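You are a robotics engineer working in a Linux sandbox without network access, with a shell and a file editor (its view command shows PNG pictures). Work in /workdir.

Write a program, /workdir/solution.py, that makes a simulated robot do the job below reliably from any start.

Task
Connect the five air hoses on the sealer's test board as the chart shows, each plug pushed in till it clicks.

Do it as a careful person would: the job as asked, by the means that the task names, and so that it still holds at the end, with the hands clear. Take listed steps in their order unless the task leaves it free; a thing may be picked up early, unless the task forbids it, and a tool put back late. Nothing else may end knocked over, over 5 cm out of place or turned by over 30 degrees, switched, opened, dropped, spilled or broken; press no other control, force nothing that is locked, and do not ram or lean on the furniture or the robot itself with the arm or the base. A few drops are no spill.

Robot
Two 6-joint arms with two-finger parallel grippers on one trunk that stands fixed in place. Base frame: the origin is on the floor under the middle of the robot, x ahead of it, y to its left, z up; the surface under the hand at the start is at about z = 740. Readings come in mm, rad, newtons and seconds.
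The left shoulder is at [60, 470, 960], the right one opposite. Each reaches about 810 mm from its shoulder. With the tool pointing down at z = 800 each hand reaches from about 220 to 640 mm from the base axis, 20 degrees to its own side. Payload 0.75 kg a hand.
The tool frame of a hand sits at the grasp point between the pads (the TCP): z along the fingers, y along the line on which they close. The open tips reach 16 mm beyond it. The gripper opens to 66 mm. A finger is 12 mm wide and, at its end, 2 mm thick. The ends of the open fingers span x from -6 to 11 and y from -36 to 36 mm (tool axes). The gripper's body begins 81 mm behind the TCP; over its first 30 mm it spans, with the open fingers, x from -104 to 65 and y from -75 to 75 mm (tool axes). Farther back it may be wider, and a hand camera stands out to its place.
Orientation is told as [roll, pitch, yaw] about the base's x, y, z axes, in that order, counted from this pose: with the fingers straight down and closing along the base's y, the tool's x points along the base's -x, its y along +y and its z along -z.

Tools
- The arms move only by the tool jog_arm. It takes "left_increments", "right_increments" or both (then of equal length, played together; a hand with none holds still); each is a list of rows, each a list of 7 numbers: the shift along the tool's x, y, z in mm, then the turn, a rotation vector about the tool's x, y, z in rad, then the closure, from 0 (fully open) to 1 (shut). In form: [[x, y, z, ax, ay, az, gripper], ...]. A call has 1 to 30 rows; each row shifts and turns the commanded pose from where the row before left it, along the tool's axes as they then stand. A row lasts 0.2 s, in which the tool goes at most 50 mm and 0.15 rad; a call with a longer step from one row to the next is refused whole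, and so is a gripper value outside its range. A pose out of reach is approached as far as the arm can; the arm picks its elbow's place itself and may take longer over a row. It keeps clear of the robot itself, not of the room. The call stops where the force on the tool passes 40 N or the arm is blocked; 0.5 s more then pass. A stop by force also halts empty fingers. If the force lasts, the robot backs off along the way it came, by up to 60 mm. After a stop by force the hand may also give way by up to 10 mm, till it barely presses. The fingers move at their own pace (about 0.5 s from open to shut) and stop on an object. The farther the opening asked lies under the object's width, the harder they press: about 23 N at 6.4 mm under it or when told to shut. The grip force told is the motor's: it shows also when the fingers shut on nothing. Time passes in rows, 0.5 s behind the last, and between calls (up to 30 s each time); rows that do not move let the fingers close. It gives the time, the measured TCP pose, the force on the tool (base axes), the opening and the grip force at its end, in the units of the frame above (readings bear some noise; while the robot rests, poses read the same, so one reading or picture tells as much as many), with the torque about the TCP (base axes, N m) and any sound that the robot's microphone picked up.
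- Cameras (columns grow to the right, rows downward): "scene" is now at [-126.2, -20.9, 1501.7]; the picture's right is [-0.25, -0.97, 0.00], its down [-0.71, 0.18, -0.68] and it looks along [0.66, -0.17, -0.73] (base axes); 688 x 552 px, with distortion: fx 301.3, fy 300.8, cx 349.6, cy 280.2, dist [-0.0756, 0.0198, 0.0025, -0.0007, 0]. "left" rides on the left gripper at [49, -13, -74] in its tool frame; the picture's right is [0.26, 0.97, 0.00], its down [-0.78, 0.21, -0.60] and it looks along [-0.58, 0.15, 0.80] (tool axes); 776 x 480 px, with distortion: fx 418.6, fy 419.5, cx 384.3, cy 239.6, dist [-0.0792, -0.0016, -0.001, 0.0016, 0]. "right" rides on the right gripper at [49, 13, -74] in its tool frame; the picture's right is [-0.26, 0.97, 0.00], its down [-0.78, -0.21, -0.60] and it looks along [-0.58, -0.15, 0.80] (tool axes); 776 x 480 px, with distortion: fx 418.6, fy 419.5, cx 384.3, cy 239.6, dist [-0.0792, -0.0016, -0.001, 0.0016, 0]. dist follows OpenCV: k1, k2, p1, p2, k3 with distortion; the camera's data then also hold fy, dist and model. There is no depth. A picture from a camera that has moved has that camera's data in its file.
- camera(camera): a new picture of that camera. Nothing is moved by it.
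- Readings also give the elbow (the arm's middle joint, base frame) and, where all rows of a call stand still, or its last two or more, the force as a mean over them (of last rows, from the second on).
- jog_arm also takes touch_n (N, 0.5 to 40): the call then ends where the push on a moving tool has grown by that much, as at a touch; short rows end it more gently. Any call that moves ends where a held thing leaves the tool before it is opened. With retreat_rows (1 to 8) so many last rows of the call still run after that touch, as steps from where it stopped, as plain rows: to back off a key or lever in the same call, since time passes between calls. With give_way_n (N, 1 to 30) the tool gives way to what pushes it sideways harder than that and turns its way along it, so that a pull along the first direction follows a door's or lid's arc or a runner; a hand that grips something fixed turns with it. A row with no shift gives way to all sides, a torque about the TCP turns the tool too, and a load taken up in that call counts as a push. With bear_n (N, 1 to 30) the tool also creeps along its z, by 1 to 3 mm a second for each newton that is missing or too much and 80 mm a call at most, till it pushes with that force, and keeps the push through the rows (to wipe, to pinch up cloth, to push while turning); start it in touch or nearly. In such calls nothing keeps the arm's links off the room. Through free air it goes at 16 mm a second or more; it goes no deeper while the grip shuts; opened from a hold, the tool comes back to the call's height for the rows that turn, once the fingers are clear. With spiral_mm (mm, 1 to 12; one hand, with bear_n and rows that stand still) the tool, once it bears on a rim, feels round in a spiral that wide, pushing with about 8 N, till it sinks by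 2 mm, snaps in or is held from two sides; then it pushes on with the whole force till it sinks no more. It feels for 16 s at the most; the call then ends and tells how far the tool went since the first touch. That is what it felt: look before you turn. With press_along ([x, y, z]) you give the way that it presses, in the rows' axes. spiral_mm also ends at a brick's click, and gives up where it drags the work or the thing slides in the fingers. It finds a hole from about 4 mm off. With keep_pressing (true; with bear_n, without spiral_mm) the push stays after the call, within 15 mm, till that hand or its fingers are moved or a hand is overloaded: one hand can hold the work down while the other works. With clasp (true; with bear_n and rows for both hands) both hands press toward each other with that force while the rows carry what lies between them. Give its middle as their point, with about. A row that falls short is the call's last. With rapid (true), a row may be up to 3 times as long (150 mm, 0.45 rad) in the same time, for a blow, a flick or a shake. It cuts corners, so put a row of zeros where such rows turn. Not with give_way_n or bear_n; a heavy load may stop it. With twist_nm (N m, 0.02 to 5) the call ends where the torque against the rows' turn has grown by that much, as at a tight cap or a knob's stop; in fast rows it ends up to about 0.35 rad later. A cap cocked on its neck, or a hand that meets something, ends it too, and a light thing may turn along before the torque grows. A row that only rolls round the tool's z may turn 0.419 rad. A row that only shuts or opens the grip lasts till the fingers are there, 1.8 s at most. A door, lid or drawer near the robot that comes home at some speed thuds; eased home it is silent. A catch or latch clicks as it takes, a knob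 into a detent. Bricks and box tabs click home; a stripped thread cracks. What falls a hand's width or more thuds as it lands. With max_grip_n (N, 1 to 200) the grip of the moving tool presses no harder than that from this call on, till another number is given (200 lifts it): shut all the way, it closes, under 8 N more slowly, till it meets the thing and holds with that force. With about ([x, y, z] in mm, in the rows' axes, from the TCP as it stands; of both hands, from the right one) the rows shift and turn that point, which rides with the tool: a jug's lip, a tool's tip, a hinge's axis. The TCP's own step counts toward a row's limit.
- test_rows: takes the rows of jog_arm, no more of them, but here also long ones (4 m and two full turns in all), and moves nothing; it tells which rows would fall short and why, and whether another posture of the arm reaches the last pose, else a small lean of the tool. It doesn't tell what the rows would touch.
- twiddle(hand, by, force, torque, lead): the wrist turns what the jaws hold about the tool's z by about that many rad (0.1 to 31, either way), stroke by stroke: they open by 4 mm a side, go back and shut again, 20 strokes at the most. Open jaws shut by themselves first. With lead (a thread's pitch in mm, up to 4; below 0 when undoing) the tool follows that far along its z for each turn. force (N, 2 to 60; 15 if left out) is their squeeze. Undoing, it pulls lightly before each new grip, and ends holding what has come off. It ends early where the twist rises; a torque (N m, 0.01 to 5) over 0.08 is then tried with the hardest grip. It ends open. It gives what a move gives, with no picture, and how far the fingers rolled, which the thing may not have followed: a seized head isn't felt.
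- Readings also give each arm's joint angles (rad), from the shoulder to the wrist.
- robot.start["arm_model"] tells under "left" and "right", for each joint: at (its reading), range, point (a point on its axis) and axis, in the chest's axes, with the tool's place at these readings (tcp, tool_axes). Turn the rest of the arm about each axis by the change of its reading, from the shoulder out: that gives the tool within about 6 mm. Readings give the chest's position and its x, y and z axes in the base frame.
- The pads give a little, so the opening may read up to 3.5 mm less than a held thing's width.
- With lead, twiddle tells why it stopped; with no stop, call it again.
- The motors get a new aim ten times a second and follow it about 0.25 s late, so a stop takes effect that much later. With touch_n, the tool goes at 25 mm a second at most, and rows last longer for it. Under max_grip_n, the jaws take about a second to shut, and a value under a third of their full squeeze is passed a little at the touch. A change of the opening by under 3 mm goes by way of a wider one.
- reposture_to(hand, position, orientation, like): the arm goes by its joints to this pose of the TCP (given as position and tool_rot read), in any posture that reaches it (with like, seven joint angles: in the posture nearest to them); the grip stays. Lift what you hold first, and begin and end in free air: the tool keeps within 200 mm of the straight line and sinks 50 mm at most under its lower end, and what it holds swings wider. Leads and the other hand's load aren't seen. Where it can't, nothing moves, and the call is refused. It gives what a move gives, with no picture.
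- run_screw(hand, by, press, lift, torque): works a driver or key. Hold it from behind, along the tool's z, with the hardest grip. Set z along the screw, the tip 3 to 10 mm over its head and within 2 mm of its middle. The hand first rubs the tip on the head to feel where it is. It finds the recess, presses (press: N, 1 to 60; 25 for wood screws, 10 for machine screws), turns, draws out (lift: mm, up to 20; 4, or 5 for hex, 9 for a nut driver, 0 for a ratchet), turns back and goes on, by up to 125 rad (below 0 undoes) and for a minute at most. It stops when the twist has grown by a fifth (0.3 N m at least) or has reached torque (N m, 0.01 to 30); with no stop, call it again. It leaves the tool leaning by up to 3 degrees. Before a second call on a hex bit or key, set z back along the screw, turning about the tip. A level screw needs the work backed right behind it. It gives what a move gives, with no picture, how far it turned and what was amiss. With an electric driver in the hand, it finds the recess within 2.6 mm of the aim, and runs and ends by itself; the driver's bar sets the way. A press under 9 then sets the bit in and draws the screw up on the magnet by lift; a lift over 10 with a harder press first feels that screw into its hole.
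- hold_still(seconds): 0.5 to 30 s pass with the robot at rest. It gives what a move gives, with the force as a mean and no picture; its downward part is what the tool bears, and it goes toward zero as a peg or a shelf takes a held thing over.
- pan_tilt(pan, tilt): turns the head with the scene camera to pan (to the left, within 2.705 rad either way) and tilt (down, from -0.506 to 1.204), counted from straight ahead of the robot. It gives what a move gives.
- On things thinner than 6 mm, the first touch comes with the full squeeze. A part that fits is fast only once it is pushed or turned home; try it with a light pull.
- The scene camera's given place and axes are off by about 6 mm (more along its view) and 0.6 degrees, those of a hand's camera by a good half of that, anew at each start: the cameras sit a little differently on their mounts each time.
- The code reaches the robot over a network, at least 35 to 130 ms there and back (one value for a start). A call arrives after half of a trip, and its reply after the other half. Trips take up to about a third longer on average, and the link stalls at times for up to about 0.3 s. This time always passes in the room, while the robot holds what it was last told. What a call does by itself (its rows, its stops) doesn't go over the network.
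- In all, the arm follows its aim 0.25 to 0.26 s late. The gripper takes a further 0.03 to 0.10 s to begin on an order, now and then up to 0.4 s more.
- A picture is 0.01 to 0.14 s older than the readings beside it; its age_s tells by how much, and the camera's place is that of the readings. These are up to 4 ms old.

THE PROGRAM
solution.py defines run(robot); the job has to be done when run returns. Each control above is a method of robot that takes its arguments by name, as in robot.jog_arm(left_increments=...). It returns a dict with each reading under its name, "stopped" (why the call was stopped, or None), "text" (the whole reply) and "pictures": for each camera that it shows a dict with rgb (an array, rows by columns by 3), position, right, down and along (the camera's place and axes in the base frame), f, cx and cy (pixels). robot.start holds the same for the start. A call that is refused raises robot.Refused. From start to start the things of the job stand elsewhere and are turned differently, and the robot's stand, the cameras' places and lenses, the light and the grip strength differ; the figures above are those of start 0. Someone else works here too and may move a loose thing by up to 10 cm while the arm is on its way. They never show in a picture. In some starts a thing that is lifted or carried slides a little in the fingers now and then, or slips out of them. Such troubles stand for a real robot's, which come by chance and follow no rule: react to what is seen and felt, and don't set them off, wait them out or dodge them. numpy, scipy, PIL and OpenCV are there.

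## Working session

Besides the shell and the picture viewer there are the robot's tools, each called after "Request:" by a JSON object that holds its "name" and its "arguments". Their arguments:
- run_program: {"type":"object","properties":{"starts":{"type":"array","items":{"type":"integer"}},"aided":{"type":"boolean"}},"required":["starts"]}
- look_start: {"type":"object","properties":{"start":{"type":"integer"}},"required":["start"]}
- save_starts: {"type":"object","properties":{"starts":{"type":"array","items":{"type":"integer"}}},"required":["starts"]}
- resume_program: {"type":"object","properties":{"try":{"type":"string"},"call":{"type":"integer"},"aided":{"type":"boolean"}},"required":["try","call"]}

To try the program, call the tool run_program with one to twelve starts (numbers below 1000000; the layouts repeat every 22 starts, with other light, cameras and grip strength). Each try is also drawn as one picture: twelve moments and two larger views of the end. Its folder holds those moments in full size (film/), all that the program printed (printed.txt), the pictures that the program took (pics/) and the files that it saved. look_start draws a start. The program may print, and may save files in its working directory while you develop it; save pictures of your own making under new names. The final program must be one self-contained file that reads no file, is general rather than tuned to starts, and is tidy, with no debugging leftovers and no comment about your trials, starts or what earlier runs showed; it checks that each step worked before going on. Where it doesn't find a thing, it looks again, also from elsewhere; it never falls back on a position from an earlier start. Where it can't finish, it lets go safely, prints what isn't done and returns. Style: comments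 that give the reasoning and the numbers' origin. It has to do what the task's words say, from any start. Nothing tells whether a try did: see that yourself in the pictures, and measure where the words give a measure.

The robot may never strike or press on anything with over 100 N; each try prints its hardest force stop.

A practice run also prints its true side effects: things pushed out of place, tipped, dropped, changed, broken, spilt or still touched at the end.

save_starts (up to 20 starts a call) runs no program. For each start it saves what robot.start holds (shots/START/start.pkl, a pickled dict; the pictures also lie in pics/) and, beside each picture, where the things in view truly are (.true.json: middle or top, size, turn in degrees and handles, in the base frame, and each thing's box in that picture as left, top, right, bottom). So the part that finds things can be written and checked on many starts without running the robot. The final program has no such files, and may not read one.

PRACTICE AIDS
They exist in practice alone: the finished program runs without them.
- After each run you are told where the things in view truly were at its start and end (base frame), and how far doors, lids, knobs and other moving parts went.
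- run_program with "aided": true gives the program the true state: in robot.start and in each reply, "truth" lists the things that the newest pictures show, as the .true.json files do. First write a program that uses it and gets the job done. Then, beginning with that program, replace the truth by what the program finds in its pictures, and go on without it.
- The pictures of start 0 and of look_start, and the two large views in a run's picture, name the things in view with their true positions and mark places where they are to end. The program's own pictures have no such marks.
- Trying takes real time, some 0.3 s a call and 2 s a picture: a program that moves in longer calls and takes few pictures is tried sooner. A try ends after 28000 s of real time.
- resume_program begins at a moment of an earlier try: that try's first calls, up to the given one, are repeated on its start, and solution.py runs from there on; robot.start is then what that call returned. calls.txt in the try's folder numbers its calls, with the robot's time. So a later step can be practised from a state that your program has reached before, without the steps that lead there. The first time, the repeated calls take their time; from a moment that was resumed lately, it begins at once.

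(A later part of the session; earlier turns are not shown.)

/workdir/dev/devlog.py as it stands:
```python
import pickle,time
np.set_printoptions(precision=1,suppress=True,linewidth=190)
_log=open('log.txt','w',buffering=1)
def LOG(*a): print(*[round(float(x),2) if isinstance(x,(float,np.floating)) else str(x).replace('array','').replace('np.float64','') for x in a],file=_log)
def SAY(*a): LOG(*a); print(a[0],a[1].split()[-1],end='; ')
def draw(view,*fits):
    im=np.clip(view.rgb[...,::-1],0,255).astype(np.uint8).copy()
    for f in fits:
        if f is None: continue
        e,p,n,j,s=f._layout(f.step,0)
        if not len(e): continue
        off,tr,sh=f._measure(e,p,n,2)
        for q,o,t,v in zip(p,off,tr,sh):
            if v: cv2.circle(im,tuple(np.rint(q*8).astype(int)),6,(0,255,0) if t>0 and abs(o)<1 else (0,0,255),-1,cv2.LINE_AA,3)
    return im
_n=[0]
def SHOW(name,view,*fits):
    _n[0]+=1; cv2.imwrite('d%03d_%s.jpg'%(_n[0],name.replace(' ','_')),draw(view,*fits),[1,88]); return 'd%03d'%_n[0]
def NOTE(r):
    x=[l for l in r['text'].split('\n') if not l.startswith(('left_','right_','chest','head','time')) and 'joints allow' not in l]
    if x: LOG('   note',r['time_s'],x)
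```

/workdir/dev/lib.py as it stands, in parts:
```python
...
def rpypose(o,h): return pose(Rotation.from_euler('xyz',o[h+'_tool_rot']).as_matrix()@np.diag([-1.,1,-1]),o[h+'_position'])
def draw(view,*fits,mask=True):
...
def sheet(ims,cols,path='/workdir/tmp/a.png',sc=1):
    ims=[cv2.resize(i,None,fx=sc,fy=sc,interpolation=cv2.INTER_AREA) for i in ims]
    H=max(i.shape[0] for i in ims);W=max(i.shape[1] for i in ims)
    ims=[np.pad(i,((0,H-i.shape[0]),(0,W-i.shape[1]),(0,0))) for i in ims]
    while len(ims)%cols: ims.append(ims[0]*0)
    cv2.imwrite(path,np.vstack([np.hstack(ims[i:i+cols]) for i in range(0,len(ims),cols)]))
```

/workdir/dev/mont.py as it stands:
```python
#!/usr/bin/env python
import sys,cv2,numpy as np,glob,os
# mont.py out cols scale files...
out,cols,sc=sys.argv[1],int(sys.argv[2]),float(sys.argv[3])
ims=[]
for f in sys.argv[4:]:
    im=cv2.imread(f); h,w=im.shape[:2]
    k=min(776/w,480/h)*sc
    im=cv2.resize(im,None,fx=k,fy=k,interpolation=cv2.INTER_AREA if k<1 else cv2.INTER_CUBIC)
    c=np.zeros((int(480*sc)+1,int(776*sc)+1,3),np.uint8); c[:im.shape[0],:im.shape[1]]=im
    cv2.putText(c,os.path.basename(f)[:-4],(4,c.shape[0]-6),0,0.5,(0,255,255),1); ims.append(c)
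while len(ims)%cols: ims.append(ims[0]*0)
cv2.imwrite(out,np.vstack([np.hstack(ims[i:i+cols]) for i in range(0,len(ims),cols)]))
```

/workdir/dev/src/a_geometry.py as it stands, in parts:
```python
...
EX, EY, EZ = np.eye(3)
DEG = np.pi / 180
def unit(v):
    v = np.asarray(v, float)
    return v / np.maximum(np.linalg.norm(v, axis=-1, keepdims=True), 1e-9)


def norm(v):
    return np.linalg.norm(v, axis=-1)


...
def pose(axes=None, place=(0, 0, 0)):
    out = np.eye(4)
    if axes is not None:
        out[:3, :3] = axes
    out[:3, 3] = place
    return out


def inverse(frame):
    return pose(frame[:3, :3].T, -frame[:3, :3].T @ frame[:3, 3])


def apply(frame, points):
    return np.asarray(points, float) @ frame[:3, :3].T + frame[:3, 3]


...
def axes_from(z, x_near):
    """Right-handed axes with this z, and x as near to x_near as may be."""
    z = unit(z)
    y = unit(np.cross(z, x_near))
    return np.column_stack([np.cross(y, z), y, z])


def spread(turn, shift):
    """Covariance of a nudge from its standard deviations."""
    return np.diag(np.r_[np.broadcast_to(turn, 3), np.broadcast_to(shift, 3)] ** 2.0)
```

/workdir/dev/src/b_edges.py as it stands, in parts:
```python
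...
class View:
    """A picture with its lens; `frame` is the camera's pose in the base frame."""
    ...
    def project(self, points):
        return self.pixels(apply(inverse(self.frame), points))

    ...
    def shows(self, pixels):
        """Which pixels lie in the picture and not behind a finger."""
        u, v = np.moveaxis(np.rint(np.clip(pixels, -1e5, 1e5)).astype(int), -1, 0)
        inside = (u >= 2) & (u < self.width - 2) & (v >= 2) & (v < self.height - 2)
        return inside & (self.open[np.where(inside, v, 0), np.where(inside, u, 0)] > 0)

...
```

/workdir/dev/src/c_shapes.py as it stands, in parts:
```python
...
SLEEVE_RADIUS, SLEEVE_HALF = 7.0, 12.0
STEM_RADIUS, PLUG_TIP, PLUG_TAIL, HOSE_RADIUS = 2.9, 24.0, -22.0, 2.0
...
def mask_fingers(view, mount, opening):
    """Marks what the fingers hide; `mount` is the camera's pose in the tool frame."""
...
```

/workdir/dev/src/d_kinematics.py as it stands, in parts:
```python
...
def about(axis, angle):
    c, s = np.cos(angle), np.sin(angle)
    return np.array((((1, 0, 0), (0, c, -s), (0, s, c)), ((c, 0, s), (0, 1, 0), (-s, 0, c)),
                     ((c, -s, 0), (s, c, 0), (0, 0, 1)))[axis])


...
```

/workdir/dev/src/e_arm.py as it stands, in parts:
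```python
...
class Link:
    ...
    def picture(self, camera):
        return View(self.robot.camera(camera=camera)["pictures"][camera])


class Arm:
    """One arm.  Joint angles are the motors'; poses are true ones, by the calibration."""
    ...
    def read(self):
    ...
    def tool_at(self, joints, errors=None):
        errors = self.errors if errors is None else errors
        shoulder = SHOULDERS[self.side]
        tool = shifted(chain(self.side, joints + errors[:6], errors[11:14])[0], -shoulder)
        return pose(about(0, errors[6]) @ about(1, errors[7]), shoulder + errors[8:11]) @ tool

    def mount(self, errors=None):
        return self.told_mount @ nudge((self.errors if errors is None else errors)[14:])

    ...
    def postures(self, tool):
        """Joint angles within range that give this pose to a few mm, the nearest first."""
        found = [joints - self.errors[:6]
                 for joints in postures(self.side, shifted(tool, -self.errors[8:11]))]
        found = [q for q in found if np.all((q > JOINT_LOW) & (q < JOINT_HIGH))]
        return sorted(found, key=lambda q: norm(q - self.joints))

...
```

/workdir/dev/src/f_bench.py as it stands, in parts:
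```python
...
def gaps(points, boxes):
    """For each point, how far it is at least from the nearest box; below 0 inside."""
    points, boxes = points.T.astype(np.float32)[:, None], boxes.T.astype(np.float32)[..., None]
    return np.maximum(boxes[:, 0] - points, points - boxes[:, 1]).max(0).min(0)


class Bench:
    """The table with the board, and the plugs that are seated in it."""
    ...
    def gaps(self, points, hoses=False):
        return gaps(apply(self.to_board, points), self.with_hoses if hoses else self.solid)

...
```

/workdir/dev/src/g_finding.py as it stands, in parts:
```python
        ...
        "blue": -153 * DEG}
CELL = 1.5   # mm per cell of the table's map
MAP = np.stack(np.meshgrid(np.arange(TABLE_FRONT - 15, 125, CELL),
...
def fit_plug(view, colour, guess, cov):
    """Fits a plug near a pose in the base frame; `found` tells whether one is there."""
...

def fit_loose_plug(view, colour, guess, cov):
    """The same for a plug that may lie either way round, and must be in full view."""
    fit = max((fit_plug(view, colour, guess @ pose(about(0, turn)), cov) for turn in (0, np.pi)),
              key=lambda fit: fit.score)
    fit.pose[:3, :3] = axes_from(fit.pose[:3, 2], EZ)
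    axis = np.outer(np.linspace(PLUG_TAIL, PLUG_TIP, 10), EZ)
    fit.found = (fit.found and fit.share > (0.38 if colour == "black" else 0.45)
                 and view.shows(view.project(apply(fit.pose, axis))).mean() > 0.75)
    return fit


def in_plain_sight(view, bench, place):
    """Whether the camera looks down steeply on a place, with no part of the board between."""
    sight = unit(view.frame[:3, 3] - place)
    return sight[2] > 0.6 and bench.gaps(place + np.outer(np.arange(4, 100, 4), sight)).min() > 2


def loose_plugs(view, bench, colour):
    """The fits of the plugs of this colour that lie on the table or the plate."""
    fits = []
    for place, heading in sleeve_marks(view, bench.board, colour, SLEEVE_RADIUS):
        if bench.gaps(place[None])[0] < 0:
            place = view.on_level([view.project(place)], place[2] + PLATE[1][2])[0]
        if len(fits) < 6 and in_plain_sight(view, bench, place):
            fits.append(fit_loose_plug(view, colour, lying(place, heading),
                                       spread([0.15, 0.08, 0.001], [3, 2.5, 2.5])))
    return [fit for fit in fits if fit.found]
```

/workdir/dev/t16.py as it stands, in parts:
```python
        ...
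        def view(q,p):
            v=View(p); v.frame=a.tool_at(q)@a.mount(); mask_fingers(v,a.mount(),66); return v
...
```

View /workdir/tmp/a.png

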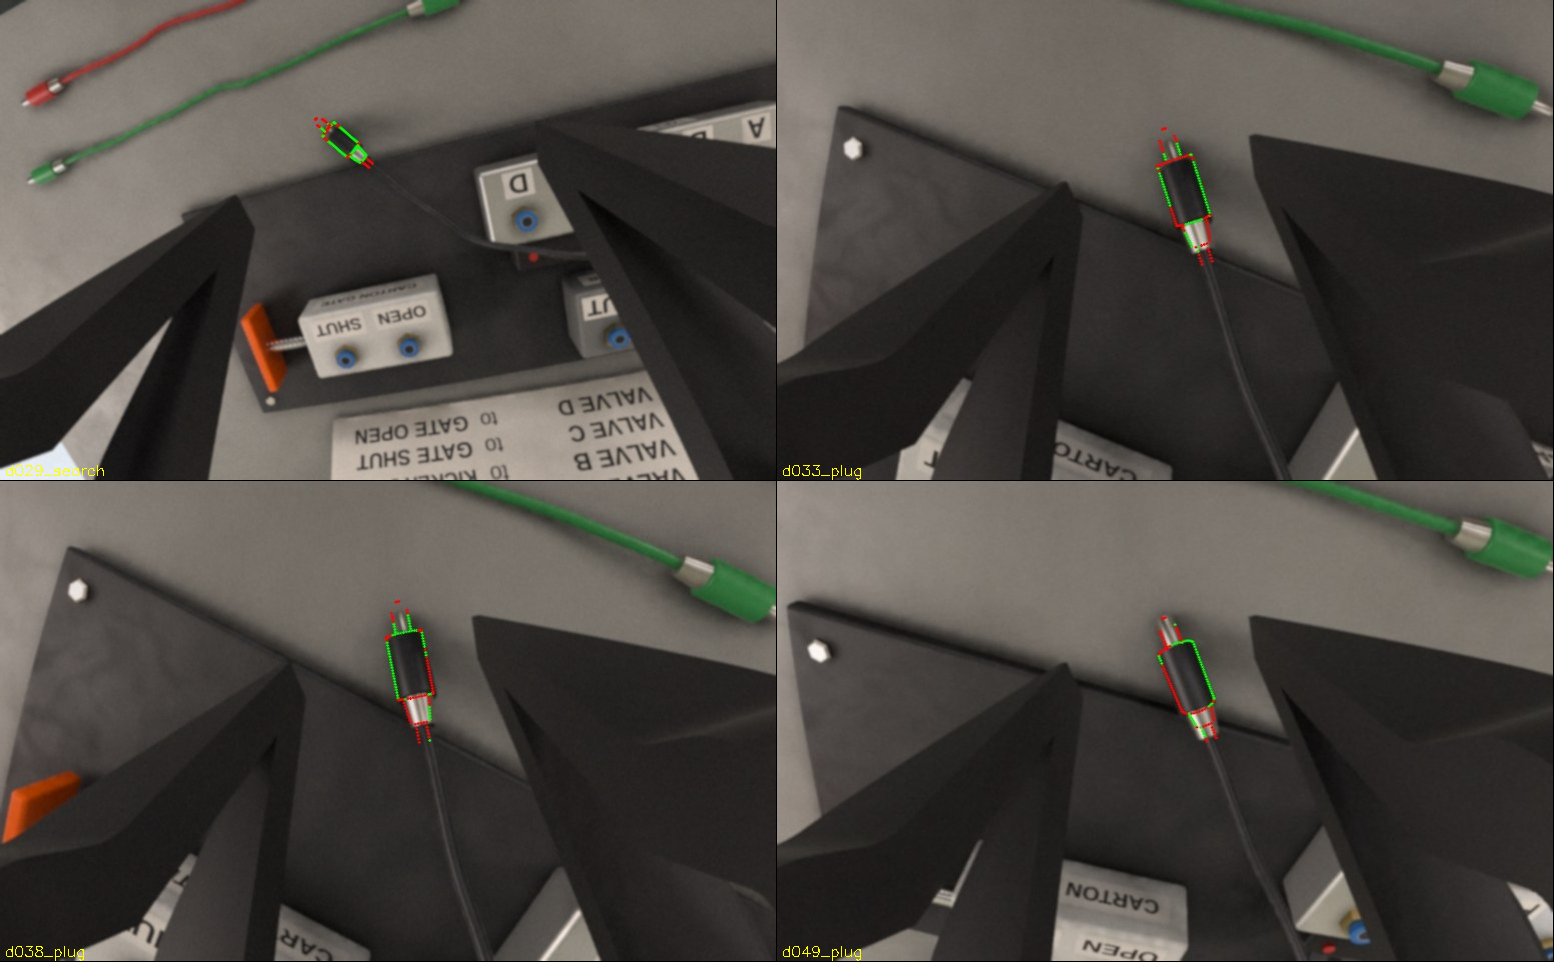

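```bash
cd /workdir && grep -n "==\|MISHAP\|^IN\|lay\|note" runs/012_start0/log.txt | grep -v "does not lie\|snap" | cut -c1-330
```

```text
35:== black valve P 75.2
65:IN valve P d027 d028
66:== black regulator OUT 119.7
143:MISHAP too many attempts
144:== blue valve A 272.7
176:IN valve A d069 d070
177:== blue kicker UP 324.3
208:IN kicker UP d079 d080
209:== green valve D 370.4
222:   note 399.7 ['stops so far: 1, the hardest at 40 N', 'stopped in row 1 (right hand): the force on the tool passed its limit at 40 N (the readings are from after the stop); the commanded pose is now the measured one']
224:MISHAP the right arm was stopped: stopped in row 1 (right hand): the force on the tool passed its limit at 40 N (the readings are from after the stop); the commanded pose is now the measured one
225:   note 401.5 ['stops so far: 1, the hardest at 40 N']
226:   note 402.9 ['stops so far: 1, the hardest at 40 N']
227:   note 408.3 ['stops so far: 1, the hardest at 40 N']
229:   note 409.8 ['stops so far: 1, the hardest at 40 N']
231:   note 412.3 ['stops so far: 1, the hardest at 40 N']
235:   note 419.6 ['stops so far: 1, the hardest at 40 N']
238:   note 421.1 ['stops so far: 1, the hardest at 40 N']
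240:   note 422.6 ['stops so far: 1, the hardest at 40 N']
241:   note 423.5 ['stops so far: 1, the hardest at 40 N']
242:   note 424.5 ['stops so far: 1, the hardest at 40 N']
244:   note 425.5 ['stops so far: 1, the hardest at 40 N']
246:   note 427.1 ['stops so far: 1, the hardest at 40 N']
250:   note 434.2 ['stops so far: 1, the hardest at 40 N']
251:   note 435.0 ['stops so far: 1, the hardest at 40 N']
255:   note 436.9 ['stops so far: 1, the hardest at 40 N']
257:   note 437.7 ['stops so far: 1, the hardest at 40 N']
260:   note 439.4 ['stops so far: 1, the hardest at 40 N']
262:   note 440.6 ['stops so far: 1, the hardest at 40 N']
264:   note 441.6 ['stops so far: 1, the hardest at 40 N']
266:   note 442.4 ['stops so far: 1, the hardest at 40 N']
268:   note 443.2 ['stops so far: 1, the hardest at 40 N']
270:   note 444.2 ['stops so far: 1, the hardest at 40 N']
272:   note 445.0 ['stops so far: 1, the hardest at 40 N']
274:   note 446.0 ['stops so far: 1, the hardest at 40 N']
276:   note 446.8 ['stops so far: 1, the hardest at 40 N']
280:   note 449.4 ['stops so far: 1, the hardest at 40 N']
282:   note 450.5 ['stops so far: 1, the hardest at 40 N']
283:   note 451.5 ['stops so far: 1, the hardest at 40 N']
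284:   note 452.9 ['stops so far: 1, the hardest at 40 N']
285:IN valve D d095 d096
286:== green gate OPEN 452.9
287:   note 459.6 ['stops so far: 1, the hardest at 40 N']
289:   note 460.6 ['stops so far: 1, the hardest at 40 N']
292:   note 464.4 ['stops so far: 1, the hardest at 40 N']
295:   note 465.9 ['stops so far: 1, the hardest at 40 N']
297:   note 467.1 ['stops so far: 1, the hardest at 40 N']
298:   note 468.1 ['stops so far: 1, the hardest at 40 N']
299:   note 469.1 ['stops so far: 1, the hardest at 40 N']
301:   note 470.1 ['stops so far: 1, the hardest at 40 N']
303:   note 471.7 ['stops so far: 1, the hardest at 40 N']
307:   note 478.3 ['stops so far: 1, the hardest at 40 N']
311:   note 480.2 ['stops so far: 1, the hardest at 40 N']
313:   note 481.0 ['stops so far: 1, the hardest at 40 N']
316:   note 482.1 ['stops so far: 1, the hardest at 40 N']
318:   note 482.9 ['stops so far: 1, the hardest at 40 N']
320:   note 483.7 ['stops so far: 1, the hardest at 40 N']
322:   note 484.7 ['stops so far: 1, the hardest at 40 N']
324:   note 485.7 ['stops so far: 1, the hardest at 40 N']
326:   note 486.7 ['stops so far: 1, the hardest at 40 N']
328:   note 487.7 ['stops so far: 1, the hardest at 40 N']
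330:   note 488.4 ['stops so far: 1, the hardest at 40 N']
332:   note 489.2 ['stops so far: 1, the hardest at 40 N']
334:   note 490.2 ['stops so far: 1, the hardest at 40 N']
338:   note 493.0 ['stops so far: 1, the hardest at 40 N']
340:   note 494.2 ['stops so far: 1, the hardest at 40 N']
341:   note 495.5 ['stops so far: 1, the hardest at 40 N']
342:   note 496.9 ['stops so far: 1, the hardest at 40 N']
343:IN gate OPEN d105 d106
344:== red valve B 496.9
345:   note 503.5 ['stops so far: 1, the hardest at 40 N']
347:   note 505.0 ['stops so far: 1, the hardest at 40 N']
350:   note 511.9 ['stops so far: 1, the hardest at 40 N']
353:   note 513.4 ['stops so far: 1, the hardest at 40 N']
355:   note 516.9 ['stops so far: 1, the hardest at 40 N']
356:   note 518.1 ['stops so far: 1, the hardest at 40 N']
357:   note 519.1 ['stops so far: 1, the hardest at 40 N']
359:   note 520.1 ['stops so far: 1, the hardest at 40 N']
361:   note 521.8 ['stops so far: 1, the hardest at 40 N']
365:   note 529.0 ['stops so far: 1, the hardest at 40 N']
366:   note 529.8 ['stops so far: 1, the hardest at 40 N']
370:   note 531.8 ['stops so far: 1, the hardest at 40 N']
372:   note 532.6 ['stops so far: 1, the hardest at 40 N']
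375:   note 534.2 ['stops so far: 1, the hardest at 40 N']
377:   note 535.2 ['stops so far: 1, the hardest at 40 N']
379:   note 536.0 ['stops so far: 1, the hardest at 40 N']
381:   note 536.9 ['stops so far: 1, the hardest at 40 N']
383:   note 537.6 ['stops so far: 1, the hardest at 40 N']
385:   note 538.6 ['stops so far: 1, the hardest at 40 N']
387:   note 539.4 ['stops so far: 1, the hardest at 40 N']
389:   note 540.4 ['stops so far: 1, the hardest at 40 N']
391:   note 541.2 ['stops so far: 1, the hardest at 40 N']
393:   note 542.0 ['stops so far: 1, the hardest at 40 N']
397:   note 545.2 ['stops so far: 1, the hardest at 40 N']
399:   note 546.4 ['stops so far: 1, the hardest at 40 N']
400:   note 547.3 ['stops so far: 1, the hardest at 40 N']
401:   note 548.7 ['stops so far: 1, the hardest at 40 N']
402:IN valve B d115 d116
403:== red kicker DOWN 548.7
404:   note 555.7 ['stops so far: 1, the hardest at 40 N']
406:   note 556.7 ['stops so far: 1, the hardest at 40 N']
409:   note 562.7 ['stops so far: 1, the hardest at 40 N']
412:   note 564.2 ['stops so far: 1, the hardest at 40 N']
414:   note 565.5 ['stops so far: 1, the hardest at 40 N']
415:   note 566.5 ['stops so far: 1, the hardest at 40 N']
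416:   note 567.5 ['stops so far: 1, the hardest at 40 N']
418:   note 568.5 ['stops so far: 1, the hardest at 40 N']
420:   note 570.0 ['stops so far: 1, the hardest at 40 N']
422:lay kicker DOWN
423: lay [309.7 -89.9 749. ] [-0.6 -0.8  0. ]
424:   note 574.5 ['stops so far: 1, the hardest at 40 N']
426:   note 575.7 ['stops so far: 1, the hardest at 40 N']
427:   note 576.7 ['stops so far: 1, the hardest at 40 N']
428:   note 577.7 ['stops so far: 1, the hardest at 40 N']
429:   note 579.3 ['stops so far: 1, the hardest at 40 N']
430:   note 583.8 ['stops so far: 1, the hardest at 40 N']
432:   note 584.8 ['stops so far: 1, the hardest at 40 N']
435:   note 589.0 ['stops so far: 1, the hardest at 40 N']
438:   note 590.6 ['stops so far: 1, the hardest at 40 N']
440:   note 591.9 ['stops so far: 1, the hardest at 40 N']
441:   note 592.9 ['stops so far: 1, the hardest at 40 N']
442:   note 593.9 ['stops so far: 1, the hardest at 40 N']
444:   note 594.8 ['stops so far: 1, the hardest at 40 N']
446:   note 596.4 ['stops so far: 1, the hardest at 40 N']
448:lay kicker DOWN
449: lay [322.7  90.2 749. ] [-0.6  0.8 -0. ]
450:   note 599.8 ['stops so far: 1, the hardest at 40 N']
452:   note 601.0 ['stops so far: 1, the hardest at 40 N']
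453:   note 602.0 ['stops so far: 1, the hardest at 40 N']
454:   note 603.3 ['stops so far: 1, the hardest at 40 N']
455:   note 604.9 ['stops so far: 1, the hardest at 40 N']
456:   note 608.6 ['stops so far: 1, the hardest at 40 N']
458:   note 610.1 ['stops so far: 1, the hardest at 40 N']
461:   note 616.6 ['stops so far: 1, the hardest at 40 N']
463:   note 622.1 ['stops so far: 1, the hardest at 40 N']
466:   note 623.6 ['stops so far: 1, the hardest at 40 N']
468:   note 624.8 ['stops so far: 1, the hardest at 40 N']
469:   note 625.8 ['stops so far: 1, the hardest at 40 N']
470:   note 626.8 ['stops so far: 1, the hardest at 40 N']
472:   note 627.8 ['stops so far: 1, the hardest at 40 N']
474:   note 629.4 ['stops so far: 1, the hardest at 40 N']
478:   note 636.5 ['stops so far: 1, the hardest at 40 N']
479:   note 637.5 ['stops so far: 1, the hardest at 40 N']
483:   note 639.4 ['stops so far: 1, the hardest at 40 N']
485:   note 640.4 ['stops so far: 1, the hardest at 40 N']
488:   note 641.5 ['stops so far: 1, the hardest at 40 N']
490:   note 642.3 ['stops so far: 1, the hardest at 40 N']
492:   note 643.1 ['stops so far: 1, the hardest at 40 N']
494:   note 643.9 ['stops so far: 1, the hardest at 40 N']
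496:   note 644.7 ['stops so far: 1, the hardest at 40 N']
498:   note 645.4 ['stops so far: 1, the hardest at 40 N']
500:   note 646.2 ['stops so far: 1, the hardest at 40 N']
502:   note 647.0 ['stops so far: 1, the hardest at 40 N']
504:   note 647.8 ['stops so far: 1, the hardest at 40 N']
508:   note 651.0 ['stops so far: 1, the hardest at 40 N']
510:   note 652.4 ['stops so far: 1, the hardest at 40 N']
511:   note 653.7 ['stops so far: 1, the hardest at 40 N']
512:   note 655.1 ['stops so far: 1, the hardest at 40 N']
513:IN kicker DOWN d133 d134
514:== yellow valve C 655.1
515:   note 659.2 ["left hand out of reach, approached as far as the arm can: row 13 (row 13: the arm can't take that pose from this posture; short by 6.0 mm and 0.017 rad)", 'stops so far: 1, the hardest at 40 N']
517:   note 663.6 ['stops so far: 1, the hardest at 40 N']
520:   note 665.8 ['stops so far: 1, the hardest at 40 N']
524:   note 672.4 ['stops so far: 1, the hardest at 40 N']
527:   note 673.9 ['stops so far: 1, the hardest at 40 N']
529:   note 675.5 ['stops so far: 1, the hardest at 40 N']
530:   note 676.5 ['stops so far: 1, the hardest at 40 N']
531:   note 677.5 ['stops so far: 1, the hardest at 40 N']
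533:   note 678.7 ['stops so far: 1, the hardest at 40 N']
535:   note 680.3 ['stops so far: 1, the hardest at 40 N']
539:   note 687.5 ['stops so far: 1, the hardest at 40 N']
540:   note 689.1 ['stops so far: 1, the hardest at 40 N']
544:   note 691.0 ['stops so far: 1, the hardest at 40 N']
546:   note 692.0 ['stops so far: 1, the hardest at 40 N']
549:   note 693.4 ['stops so far: 1, the hardest at 40 N']
551:   note 694.2 ['stops so far: 1, the hardest at 40 N']
553:   note 695.0 ['stops so far: 1, the hardest at 40 N']
555:   note 695.8 ['stops so far: 1, the hardest at 40 N']
557:   note 696.6 ['stops so far: 1, the hardest at 40 N']
559:   note 697.4 ['stops so far: 1, the hardest at 40 N']
561:   note 698.1 ['stops so far: 1, the hardest at 40 N']
563:   note 698.9 ['stops so far: 1, the hardest at 40 N']
565:   note 699.8 ['stops so far: 1, the hardest at 40 N']
567:   note 700.6 ['stops so far: 1, the hardest at 40 N']
569:   note 701.4 ['stops so far: 1, the hardest at 40 N']
573:   note 704.2 ['stops so far: 1, the hardest at 40 N']
575:   note 705.4 ['stops so far: 1, the hardest at 40 N']
576:   note 706.4 ['stops so far: 1, the hardest at 40 N']
577:   note 707.7 ['stops so far: 1, the hardest at 40 N']
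578:IN valve C d144 d145
579:== yellow gate SHUT 707.7
580:   note 715.3 ['stops so far: 1, the hardest at 40 N']
582:   note 716.3 ['stops so far: 1, the hardest at 40 N']
585:   note 724.0 ['stops so far: 1, the hardest at 40 N']
588:   note 725.5 ['stops so far: 1, the hardest at 40 N']
590:   note 726.9 ['stops so far: 1, the hardest at 40 N']
591:   note 727.9 ['stops so far: 1, the hardest at 40 N']
592:   note 728.9 ['stops so far: 1, the hardest at 40 N']
594:   note 729.9 ['stops so far: 1, the hardest at 40 N']
596:   note 731.5 ['stops so far: 1, the hardest at 40 N']
600:   note 739.0 ['stops so far: 1, the hardest at 40 N']
604:   note 740.9 ['stops so far: 1, the hardest at 40 N']
606:   note 741.8 ['stops so far: 1, the hardest at 40 N']
609:   note 743.1 ['stops so far: 1, the hardest at 40 N']
611:   note 743.9 ['stops so far: 1, the hardest at 40 N']
613:   note 744.7 ['stops so far: 1, the hardest at 40 N']
615:   note 745.9 ['stops so far: 1, the hardest at 40 N']
617:   note 747.1 ['stops so far: 1, the hardest at 40 N']
619:   note 747.9 ['stops so far: 1, the hardest at 40 N']
621:   note 748.6 ['stops so far: 1, the hardest at 40 N']
623:   note 749.5 ['stops so far: 1, the hardest at 40 N']
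625:   note 750.2 ['stops so far: 1, the hardest at 40 N']
627:   note 751.0 ['stops so far: 1, the hardest at 40 N']
631:   note 753.8 ['stops so far: 1, the hardest at 40 N']
633:   note 755.0 ['stops so far: 1, the hardest at 40 N']
634:   note 756.0 ['stops so far: 1, the hardest at 40 N']
635:   note 757.4 ['stops so far: 1, the hardest at 40 N']
636:IN gate SHUT d154 d155
637:== black regulator OUT 757.4
638:   note 763.8 ['stops so far: 1, the hardest at 40 N']
640:   note 764.9 ['stops so far: 1, the hardest at 40 N']
642:   note 767.4 ['stops so far: 1, the hardest at 40 N']
645:   note 769.6 ['stops so far: 1, the hardest at 40 N']
648:   note 772.9 ['stops so far: 1, the hardest at 40 N']
651:   note 778.2 ['stops so far: 1, the hardest at 40 N']
654:   note 780.8 ['stops so far: 1, the hardest at 40 N']
657:   note 784.4 ['stops so far: 1, the hardest at 40 N']
660:   note 790.8 ['stops so far: 1, the hardest at 40 N']
663:   note 793.5 ['stops so far: 1, the hardest at 40 N']
666:   note 796.9 ['stops so far: 1, the hardest at 40 N']
670:   note 802.3 ['stops so far: 1, the hardest at 40 N']
674:   note 807.0 ['stops so far: 1, the hardest at 40 N']
676:   note 808.0 ['stops so far: 1, the hardest at 40 N']
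678:   note 810.4 ['stops so far: 1, the hardest at 40 N']
681:   note 812.8 ['stops so far: 1, the hardest at 40 N']
684:   note 818.7 ['stops so far: 1, the hardest at 40 N']
687:   note 821.3 ['stops so far: 1, the hardest at 40 N']
690:   note 824.0 ['stops so far: 1, the hardest at 40 N']
694:   note 831.8 ['stops so far: 1, the hardest at 40 N']
695:   note 833.0 ['stops so far: 1, the hardest at 40 N']
699:   note 837.6 ['stops so far: 1, the hardest at 40 N']
701:   note 838.6 ['stops so far: 1, the hardest at 40 N']
703:   note 841.0 ['stops so far: 1, the hardest at 40 N']
706:   note 843.6 ['stops so far: 1, the hardest at 40 N']
709:   note 849.6 ['stops so far: 1, the hardest at 40 N']
712:   note 852.4 ['stops so far: 1, the hardest at 40 N']
715:   note 855.4 ['stops so far: 1, the hardest at 40 N']
719:   note 863.2 ['stops so far: 1, the hardest at 40 N']
720:   note 866.8 ['stops so far: 1, the hardest at 40 N']
724:   note 871.3 ['stops so far: 1, the hardest at 40 N']
726:   note 872.3 ['stops so far: 1, the hardest at 40 N']
728:   note 874.7 ['stops so far: 1, the hardest at 40 N']
731:   note 882.6 ['stops so far: 1, the hardest at 40 N']
732:   note 883.6 ['stops so far: 1, the hardest at 40 N']
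735:   note 886.2 ['stops so far: 1, the hardest at 40 N']
738:   note 888.9 ['stops so far: 1, the hardest at 40 N']
741:   note 896.5 ['stops so far: 1, the hardest at 40 N']
742:   note 898.5 ['stops so far: 1, the hardest at 40 N']
744:   note 906.1 ['stops so far: 1, the hardest at 40 N']
745:   note 907.5 ['stops so far: 1, the hardest at 40 N']
747:   note 909.0 ['stops so far: 1, the hardest at 40 N']
749:   note 911.7 ['stops so far: 1, the hardest at 40 N']
752:   note 915.2 ['stops so far: 1, the hardest at 40 N']
756:   note 923.0 ['stops so far: 1, the hardest at 40 N']
757:   note 924.0 ['stops so far: 1, the hardest at 40 N']
761:   note 928.7 ['stops so far: 1, the hardest at 40 N']
763:   note 929.7 ['stops so far: 1, the hardest at 40 N']
765:   note 932.0 ['stops so far: 1, the hardest at 40 N']
768:   note 934.4 ['stops so far: 1, the hardest at 40 N']
771:   note 940.1 ['stops so far: 1, the hardest at 40 N']
774:   note 946.3 ['stops so far: 1, the hardest at 40 N']
777:   note 951.2 ['stops so far: 1, the hardest at 40 N']
780:   note 955.9 ['stops so far: 1, the hardest at 40 N']
783:   note 960.0 ['stops so far: 1, the hardest at 40 N']
786:   note 962.6 ['stops so far: 1, the hardest at 40 N']
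789:   note 968.8 ['stops so far: 1, the hardest at 40 N']
792:   note 972.0 ['stops so far: 1, the hardest at 40 N']
795:   note 978.1 ['stops so far: 1, the hardest at 40 N']
798:   note 980.5 ['stops so far: 1, the hardest at 40 N']
801:   note 983.1 ['stops so far: 1, the hardest at 40 N']
803:   note 989.3 ['stops so far: 1, the hardest at 40 N']
806:   note 997.1 ['stops so far: 1, the hardest at 40 N']
809:   note 1000.8 ['stops so far: 1, the hardest at 40 N']
812:   note 1005.6 ['stops so far: 1, the hardest at 40 N']
815:   note 1009.9 ['stops so far: 1, the hardest at 40 N']
819:   note 1014.3 ['stops so far: 1, the hardest at 40 N']
823:   note 1018.0 ['stops so far: 1, the hardest at 40 N']
825:   note 1018.9 ['stops so far: 1, the hardest at 40 N']
827:   note 1021.3 ['stops so far: 1, the hardest at 40 N']
830:   note 1023.9 ['stops so far: 1, the hardest at 40 N']
833:   note 1031.7 ['stops so far: 1, the hardest at 40 N']
834:   note 1032.7 ['stops so far: 1, the hardest at 40 N']
837:   note 1035.5 ['stops so far: 1, the hardest at 40 N']
840:   note 1037.2 ['stops so far: 1, the hardest at 40 N']
842:   note 1045.0 ['stops so far: 1, the hardest at 40 N']
843:   note 1046.6 ['stops so far: 1, the hardest at 40 N']
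845:   note 1053.2 ['stops so far: 1, the hardest at 40 N']
849:   note 1061.0 ['stops so far: 1, the hardest at 40 N']
850:   note 1062.8 ['stops so far: 1, the hardest at 40 N']
852:   note 1067.7 ['stops so far: 1, the hardest at 40 N']
856:MISHAP too many attempts
857:   note 1073.2 ['stops so far: 1, the hardest at 40 N']
```

```bash
cd /workdir && sed -i "s/'head','time'))/'head','time','stops so far','heard: snap'))/" dev/devlog.py; sed -n '209,223p;403,449p' runs/012_start0/log.txt | grep -v "note.*40 N'\]" | cut -c1-200; cd runs/012_start0; ../../dev/mont.py /workdir/tmp/a.png 3 0.66 d081* d082* d083* d084* d117* d119* d120* d124* d155*
```

```text
== green valve D 370.4
take_aim left True [  0.4 -15.3  -7.6  -2.    1.5   1.9]
  travel right 12 [ 42.  31.  62.  18. 103.  45.] lag [ 2.  4. -3.  4. -2.  3.]
  d081 search [ 316. -129.] [(([ 334., -229.,  743.]), ([-0.1,  1. ]), (0.62))]
  travel right 13 [-11.  12.  92.   1.  98.  -8.] lag [-2.  4. -2.  5. -2. -4.]
  d082 search [ 358. -541.] [(([ 368., -581.,  744.]), ([ 0.1, -1. ]), (0.67))]
  travel right 10 [ 24.  19.  81.  13. 100.  27.] lag [ 1. -0. -1.  3.  0. -0.]
  d083 search [ 355. -278.] [(([ 334., -227.,  746.]), ([-0.1,  1. ]), (0.75)), (([ 368., -582.,  744.]), ([ 0.1, -1. ]), (0.59))]
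 pick right green [ 334.3 -226.8  746.1] slant 57.0 lean 0.0 bite 6.5 cost 2.12
  travel right 14 [ 19.  16. 129.  61.  42.  60.] lag [ 4. 11.  0.  8. -6.  1.]
   d084 plug 0.65 True [ 334.5 -227.   747.5] [-5.5 57.  -0.6]
   d085 plug 0.61 True [ 334.8 -226.8  747.9] [-5.4 57.  -0. ]
   down [ 4.3 -0.3 10.9] [ 3.6  0.  11.5]
   note 399.7 ['stops so far: 1, the hardest at 40 N', 'stopped in row 1 (right hand): the force on the tool passed its limit at 40 N (the readings are from after the stop); the commanded pose is now 
take_aim right True [  0.3 -16.1  -4.2   9.2   0.4 -13.4]
== red kicker DOWN 548.7
  travel right 27 [ 18.  23.  75.  11. 103.  21.] lag [ 3. 10. -9.  2.  2.  2.]
  d117 search [ 393. -316.] [(([ 364., -332.,  747.]), ([-0.5, -0.9]), (0.69))]
 pick right red [ 364.1 -331.7  747. ] slant 90.0 lean 0.0 bite 6.47 cost 9.76
  travel right 14 [ 21.  14. 122.  -0.  50. -33.] lag [  2.  18.  -5.  -0. -10.   6.]
   d118 plug 0.6 True [ 364.1 -331.5  748. ] [-29.3 -48.9   6. ]
   d119 plug 0.57 True [ 364.1 -331.4  747.7] [-29.6 -48.7   5.8]
   down [ 4.7 -0.5  8.7] [3.6 0.  9.5]
   shut 12.5 22.8
   d120 held 0.56 True w 12.5 [4.8 0.1 9.6] 87.07
lay kicker DOWN
 lay [309.7 -89.9 749. ] [-0.6 -0.8  0. ]
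  travel right 10 [53. 36. 89.  5. 59.  1.] lag [ 2. 13. -7. -5. -3.  2.]
  travel right 13 [ 45.  37.  50.  19. 107.  50.] lag [-1.  8. -7.  3.  1.  2.]
  d121 search [316. -91.] [(([296., -92., 749.]), ([-0.8,  0.6]), (0.73))]
 pick right red [296.3 -92.3 749.4] slant 57.0 lean 0.0 bite 6.5 cost 8.32
  travel right 12 [39. 33. 95. 41. 66. 60.] lag [ 3.  2.  9.  6. -9.  2.]
   d122 plug 0.72 True [296.5 -92.5 748.8] [-45.3  35.1  -1.5]
   d123 plug 0.69 True [296.7 -92.3 748.7] [-45.4  34.9   0.6]
   down [ 2.7 -1.  12. ] [ 3.6  0.  11.5]
   shut 12.9 23.3
   d124 held 0.63 True w 12.9 [ 3.   0.3 11.2] 54.92
lay kicker DOWN
 lay [322.7  90.2 749. ] [-0.6  0.8 -0. ]
```

View /workdir/tmp/a.png

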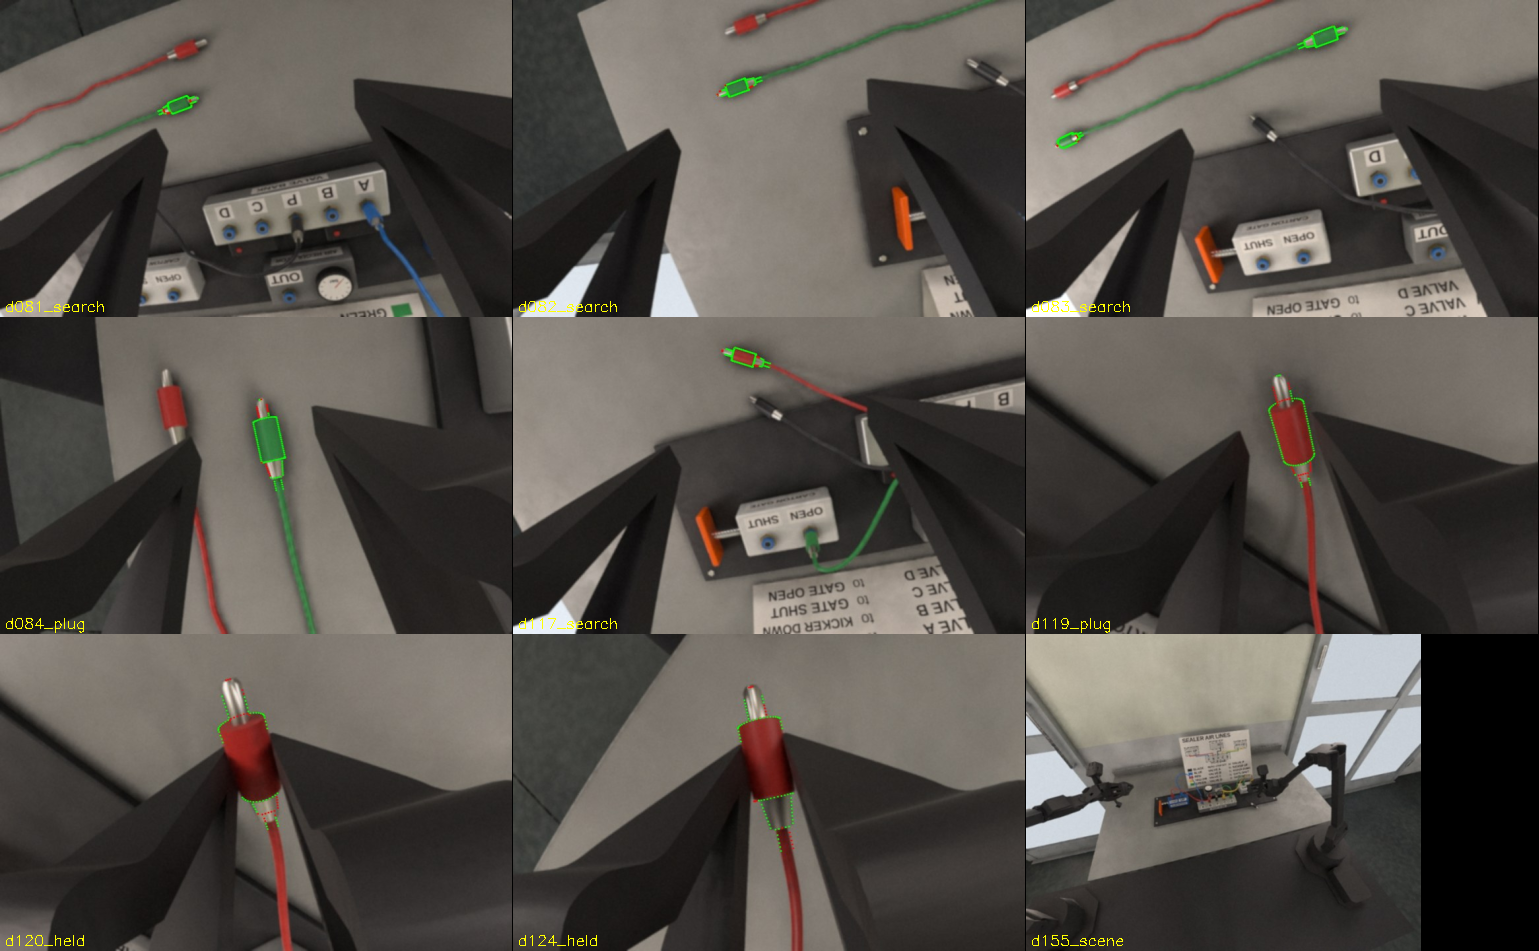

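```bash
cd /workdir && ls runs/012_start0/pics | wc -l; ls runs/012_start0/pics | tail -2; du -sh runs/012_start0; df -h /workdir | tail -1; grep -n "^ *2[12][0-9]" runs/012_start0/calls.txt | sed -n 1,20p | cut -c1-200; cat runs/012_start0/pics/029_right.json; ls -la --time-style=full-iso runs/012_start0 | sed -n '4,6p'; ls runs/012_start0 | grep -v "^d[0-9]"
```

```text
402
689_scene.json
689_scene.png
108M	runs/012_start0
/dev/vda        252G  2.5G   79G   3% /
210:210 363.9 s jog_arm
211:211 366.3 s jog_arm
212:212 367.7 s jog_arm
213:213 369.0 s jog_arm
214:214 370.4 s jog_arm
215:215 370.5 s camera
216:216 370.6 s camera
217:217 376.6 s jog_arm
218:218 377.4 s reposture_to
219:219 380.5 s jog_arm
220:220 380.6 s camera
221:221 384.7 s jog_arm
222:222 384.8 s camera
223:223 388.2 s jog_arm
224:224 388.3 s camera
225:225 394.1 s jog_arm
226:226 394.2 s camera
227:227 395.6 s jog_arm
228:228 395.7 s camera
229:229 396.9 s jog_arm
-rw-r--r--  1 agent agent   12540 1970-01-01 00:00:00.000000000 +0000 calls.txt
-rw-r--r--  1 agent agent   48797 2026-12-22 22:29:25.585774517 +0000 d001_scene.jpg
-rw-r--r--  1 agent agent   61611 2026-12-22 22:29:30.739733430 +0000 d002_board.jpg
calls.txt
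film
film.png
log.txt
pics
printed.txt
solution.pycat: runs/012_start0/pics/029_right.json: No such file or directory
```

```bash
cd /workdir && ls runs/012_start0/pics | grep png | sed -n '28,40p' | tr '\n' ' '; tail -2 runs/012_start0/calls.txt; ls -la --time-style=full-iso runs/012_start0/log.txt; sed -n 1,8p runs/012_start0/calls.txt; cat dev/t18.py | head -40
```

```text
086_right.png 087_scene.png 091_right.png 095_right.png 097_right.png 099_right.png 103_right.png 106_right.png 109_right.png 111_right.png 113_right.png 116_right.png 119_right.png 639 1074.0 s reposture_to
640 1074.1 s camera
-rw-r--r-- 1 agent agent 47035 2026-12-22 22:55:09.533374531 +0000 runs/012_start0/log.txt
1 0.1 s camera
2 0.2 s camera
3 3.8 s jog_arm
4 4.6 s reposture_to
5 6.8 s jog_arm
6 7.6 s reposture_to
7 7.6 s camera
8 13.9 s jog_arm
from lib import *
import lib
lib.ALL=ALL=[]
V=pickle.load(open('/workdir/tmp/views.pkl','rb')); ims=[];T=[];F=[];t=time.time();miss=0
def crop(v,x,txt,f=None):
    im=np.pad(draw(v,f,mask=False),((60,60),(60,60),(0,0))); u,w=np.clip(v.project(x).astype(int),0,[775,479]); c=cv2.resize(im[w:w+120,u:u+120],None,fx=1.3,fy=1.3); cv2.putText(c,txt,(1,12),0,.42,(0,255,255),1); ims.append(c)
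for s,h,p,frame,m,B,P in V:
    v=View(p); v.frame=frame; mask_fingers(v,m,66); b=Bench(B)
    for c in TINTS:
        ALL.clear(); loose_plugs(v,b,c); X=[x for k,x in P if k==c]; got=set()
        for f in ALL:
            d=[norm(f.pose[:3,3]-x) for x in X]; k=np.argmin(d)
            if d[k]<20:
                ok=len(X)<2 or f.pose[:3,2]@(X[k]-X[1-k])>0
                if f.found: got.add(k); T.append((c,f.share,ok,*(f.pose[:3,3]-X[k])))
                if f.found and not ok: crop(v,X[k],'flip %s %.2f'%(c,f.share),f)
            elif f.found and not (s==15 and c=='yellow'): F.append((c,round(f.share,2))); crop(v,f.pose[:3,3],'FP %s %.2f'%(c,f.share),f)
        for k,x in enumerate(X):
            if k not in got and in_plain_sight(v,b,x) and v.shows(v.project(x+np.array([[10,25,0],[-10,25,0],[10,-25,0],[-10,-25,0],[0,0,0]]))).all(): miss+=1; crop(v,x,'miss %d %s'%(s,c))
print(time.time()-t,'miss',miss,'FP',len(F))
for c in TINTS:
    A=np.array([x[1:] for x in T if x[0]==c],float); print(c,len(A),np.percentile(A[:,0],[0,10,50]),'flips',(1-A[:,1]).sum(),A[:,2:].mean(0),A[:,2:].std(0))
sheet(ims[:60],10)
```

```bash
cd /workdir && python - <<'EOF'
import re
p='dev/src/g_finding.py'; s=open(p).read()
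a=s.index('def fit_loose_plug'); b=s.index('def in_plain_sight')
s=s[:a]+'''def settled(bench, eye, place, axis):
    """The pose of a plug that is seen at a place, slid along the line of sight till it rests."""
    axes = axes_from(axis, EZ)
    underside = np.array([[-3.5, 0, PLUG_TAIL], [-SLEEVE_RADIUS, 0, -SLEEVE_HALF],
                          [-SLEEVE_RADIUS, 0, SLEEVE_HALF], [-STEM_RADIUS, 0, PLUG_TIP]]) @ axes.T
    places = eye + np.outer(np.arange(70, norm(place - eye) + 80), unit(place - eye))
    free = np.cumprod(bench.gaps(places) > 0) * np.all([bench.gaps(places + point) > -0.5
                                                        for point in underside], 0)
    return pose(axes, places[free > 0][-1] if free.any() else place)


def fit_loose_plug(view, bench, colour, guess, leeway):
    """Fits a plug in full view that may point either way, and may have its tail in the air."""
    eye = view.frame[:3, 3]
    rough = fit_plug(view, colour, guess, spread([0.15, 0.05, 0.001], [2, leeway, leeway])).pose
    # All axes in the plane of these two directions make the same line in the picture.
    sight = unit(rough[:3, 3] - eye)
    level = unit(rough[:3, 2] - sight * rough[2, 2] / min(sight[2], -0.1))
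    sunk = unit(sight - (sight @ level) * level)
    fits = []
    for sense, dip in itertools.product((1, -1), DIPS):
        turn = np.arcsin(np.sin(dip) / max(-sunk[2], np.sin(dip), 0.1))
        guess = settled(bench, eye, rough[:3, 3], sense * np.cos(turn) * level + np.sin(turn) * sunk)
        fits.append(fit_plug(view, colour, guess, spread([0.04, 0.1, 0.001], [2.5, 1.2, 1.2])))
    HOOK(fits)
    fit = max(fits, key=lambda fit: fit.score * (1 + 0.15 * fit.pose[2, 2]))   # flat is likelier
    fit.pose[:3, :3] = axes_from(fit.pose[:3, 2], EZ)
    axis = np.outer(np.linspace(PLUG_TAIL, PLUG_TIP, 10), EZ)
    fit.found = (fit.found and fit.share > (0.38 if colour == "black" else 0.45)
                 and view.shows(view.project(apply(fit.pose, axis))).mean() > 0.75)
    return fit


'''+s[b:]
a=s.index('        if bench.gaps(place[None])[0] < 0:'); b=s.index('    return [fit for fit in fits if fit.found]')
s=s[:a]+'''        guess = settled(bench, view.frame[:3, 3], place, about(2, heading)[:, 0])
        if len(fits) < 6 and in_plain_sight(view, bench, guess[:3, 3]):
            fits.append(fit_loose_plug(view, bench, colour, guess, 2.5))
'''+s[b:]
s=s.replace('that lie on the table or the plate."""','that lie on the table or the board."""')
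s=s.replace('CELL = 1.5 ','''# A plug lies flat, or rests on its tip and its sleeve's edge, or hangs from its hose.
DIPS = np.array([0, 19, 42]) * DEG
CELL = 1.5 ''')
open(p,'w').write(s)
EOF
cat >> dev/lib.py <<'EOF'
def LOG(*a): pass
def SHOW(*a): pass
HK=[]
def HOOK(x): HK.append(x)
def loadpic(f):
    p=json.load(open(f[:-4]+'.json')); p['rgb']=cv2.imread(f)[...,::-1]; return View(p)
EOF
cat > dev/t20.py <<'EOF'
from lib import *
R='/workdir/runs/012_start0/'
pics=sorted(glob.glob(R+'pics/*.png'))[3:]; ds=sorted(glob.glob(R+'d*.jpg'))
arm=Arm.__new__(Arm); arm.side='right'
arm.errors=np.array([2.1,0,.1,-4.4,-1.6,-.5,-.3,-.1,-6.4,6,-.3,0,-.1,0,-.1,0,.1,-.7,-3,10])*np.r_[[DEG]*8,[1]*6,[DEG]*3,1,1,1]
st=pickle.load(open('/workdir/shots/0/start.pkl','rb')); arm.told_mount=inverse(rpypose(st,'right'))@View(st['pictures']['right']).frame
B=Bench(pose(None,[526.1,-121.6,740])); ims=[]
for n in [19,29,33,34,38,39,43,45,49,51,55,81,83,117,118]:
    v=loadpic(pics[n+1]); q=min(postures('right',v.frame@inverse(arm.told_mount)),key=lambda q:-q[4]); v.frame=arm.tool_at(q)@arm.mount()
    mask_fingers(v,arm.mount(),66 if 'search' in ds[n-1] else 40)
    HK.clear(); t=time.time(); F=loose_plugs(v,B,'black'); print(n,round(time.time()-t,2),len(HK),[(f.pose[:3,3],f.pose[:3,2],round(f.share,2)) for f in F])
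    for fs in HK:
        if max(f.share for f in fs)>.3: print('     ',fs[0].pose[:3,3],[(round(f.score),round(f.share,2),round(-np.arcsin(f.pose[2,2])/DEG)) for f in fs if f.score>-1e9])
    for f in F:
        im=np.pad(draw(v,f,mask=False),((90,90),(90,90),(0,0))); u,w=v.project(f.pose[:3,3]).astype(int); ims.append(cv2.resize(im[w:w+180,u:u+180],None,fx=1.5,fy=1.5))
sheet(ims,5)
EOF
cd dev; python t20.py | sed 's/np.float64//g;s/array//g'
```

```text
19 2.54 6 [(([368.39, -11.09, 746.62]), ([-0.06,  1.  , -0.02]), (0.62))]
      [368.39 -11.09 746.62] [(62, (0.62), 1), (53, (0.6), 2), (20, (0.36), 52), (51, (0.54), -1), (40, (0.47), 14), (18, (0.33), 52)]
29 2.06 6 [(([ 412.31, -313.98,  755.79]), ([-0.59, -0.56, -0.59]), (0.48))]
      [ 410.75 -315.68  752.61] [(20, (0.3), -2), (24, (0.35), 18), (25, (0.4), 57), (28, (0.37), 5), (37, (0.45), 23), (40, (0.48), 36)]
33 1.74 6 []
      [ 492.14 -124.33  787.32] [(11, (0.27), -2), (10, (0.27), 22), (12, (0.3), 42), (4, (0.2), -3), (11, (0.28), 32), (20, (0.33), 46)]
      [ 403.87 -312.71  746.71] [(11, (0.24), 0), (6, (0.2), 12), (4, (0.2), 51), (14, (0.27), 1), (20, (0.32), 20), (18, (0.35), 57)]
34 2.13 6 [(([ 412.25, -314.15,  755.66]), ([-0.59, -0.56, -0.58]), (0.5))]
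      [ 412.39 -314.29  753.13] [(28, (0.4), -14), (22, (0.34), 23), (24, (0.42), 61), (24, (0.35), 6), (38, (0.47), 24), (41, (0.5), 36)]
38 1.72 6 []
      [ 486.32 -118.11  785.99] [(25, (0.38), -4), (11, (0.26), 21), (16, (0.31), 51), (25, (0.36), 8), (20, (0.35), 10), (11, (0.27), 57)]
      [ 434.6  -100.54  757.46] [(-1, (0.16), 8), (0, (0.19), 33), (7, (0.32), 64), (-6, (0.11), -1), (0, (0.17), 12), (1, (0.16), 38)]
39 2.18 6 [(([ 412.55, -314.17,  751.25]), ([-0.68, -0.63, -0.36]), (0.43))]
      [ 412.06 -314.92  751.19] [(31, (0.39), -10), (25, (0.36), 14), (26, (0.39), 48), (33, (0.46), 18), (35, (0.43), 21), (33, (0.43), 33)]
43 1.82 6 [(([ 493.13, -121.55,  799.91]), ([-0.7 , -0.06, -0.71]), (0.45))]
      [ 489.96 -121.57  786.25] [(26, (0.39), -11), (23, (0.33), 27), (24, (0.37), 48), (27, (0.36), -7), (31, (0.43), 21), (33, (0.45), 45)]
45 2.34 6 [(([ 413.06, -313.97,  753.59]), ([-0.61, -0.61, -0.5 ]), (0.49))]
      [ 439.87 -450.12  755.98] [(12, (0.25), 0), (9, (0.22), 16), (9, (0.23), 40), (12, (0.25), 0), (12, (0.25), 16), (16, (0.33), 40)]
      [ 414.01 -313.71  750.15] [(28, (0.38), -12), (23, (0.35), 22), (21, (0.35), 33), (34, (0.43), 14), (42, (0.49), 30), (37, (0.47), 30)]
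49 1.67 6 [(([ 492.93, -121.7 ,  797.42]), ([-0.66, -0.06, -0.75]), (0.47))]
      [ 486.33 -123.12  786.13] [(16, (0.28), 6), (18, (0.29), 25), (21, (0.45), 68), (18, (0.29), 1), (25, (0.42), 25), (31, (0.47), 49)]
51 2.16 6 []
55 1.74 6 []
81 2.55 6 []
83 0.56 0 []Traceback (most recent call last):
  File "/workdir/dev/t20.py", line 9, in <module>
    v=loadpic(pics[n+1]); q=min(postures('right',v.frame@inverse(arm.told_mount)),key=lambda q:-q[4]); v.frame=arm.tool_at(q)@arm.mount()
                            ~~~^^^^^^^^^^^^^^^^^^^^^^^^^^^^^^^^^^^^^^^^^^^^^^^^^^^^^^^^^^^^^^^^^^^^^^
ValueError: min() iterable argument is empty
```

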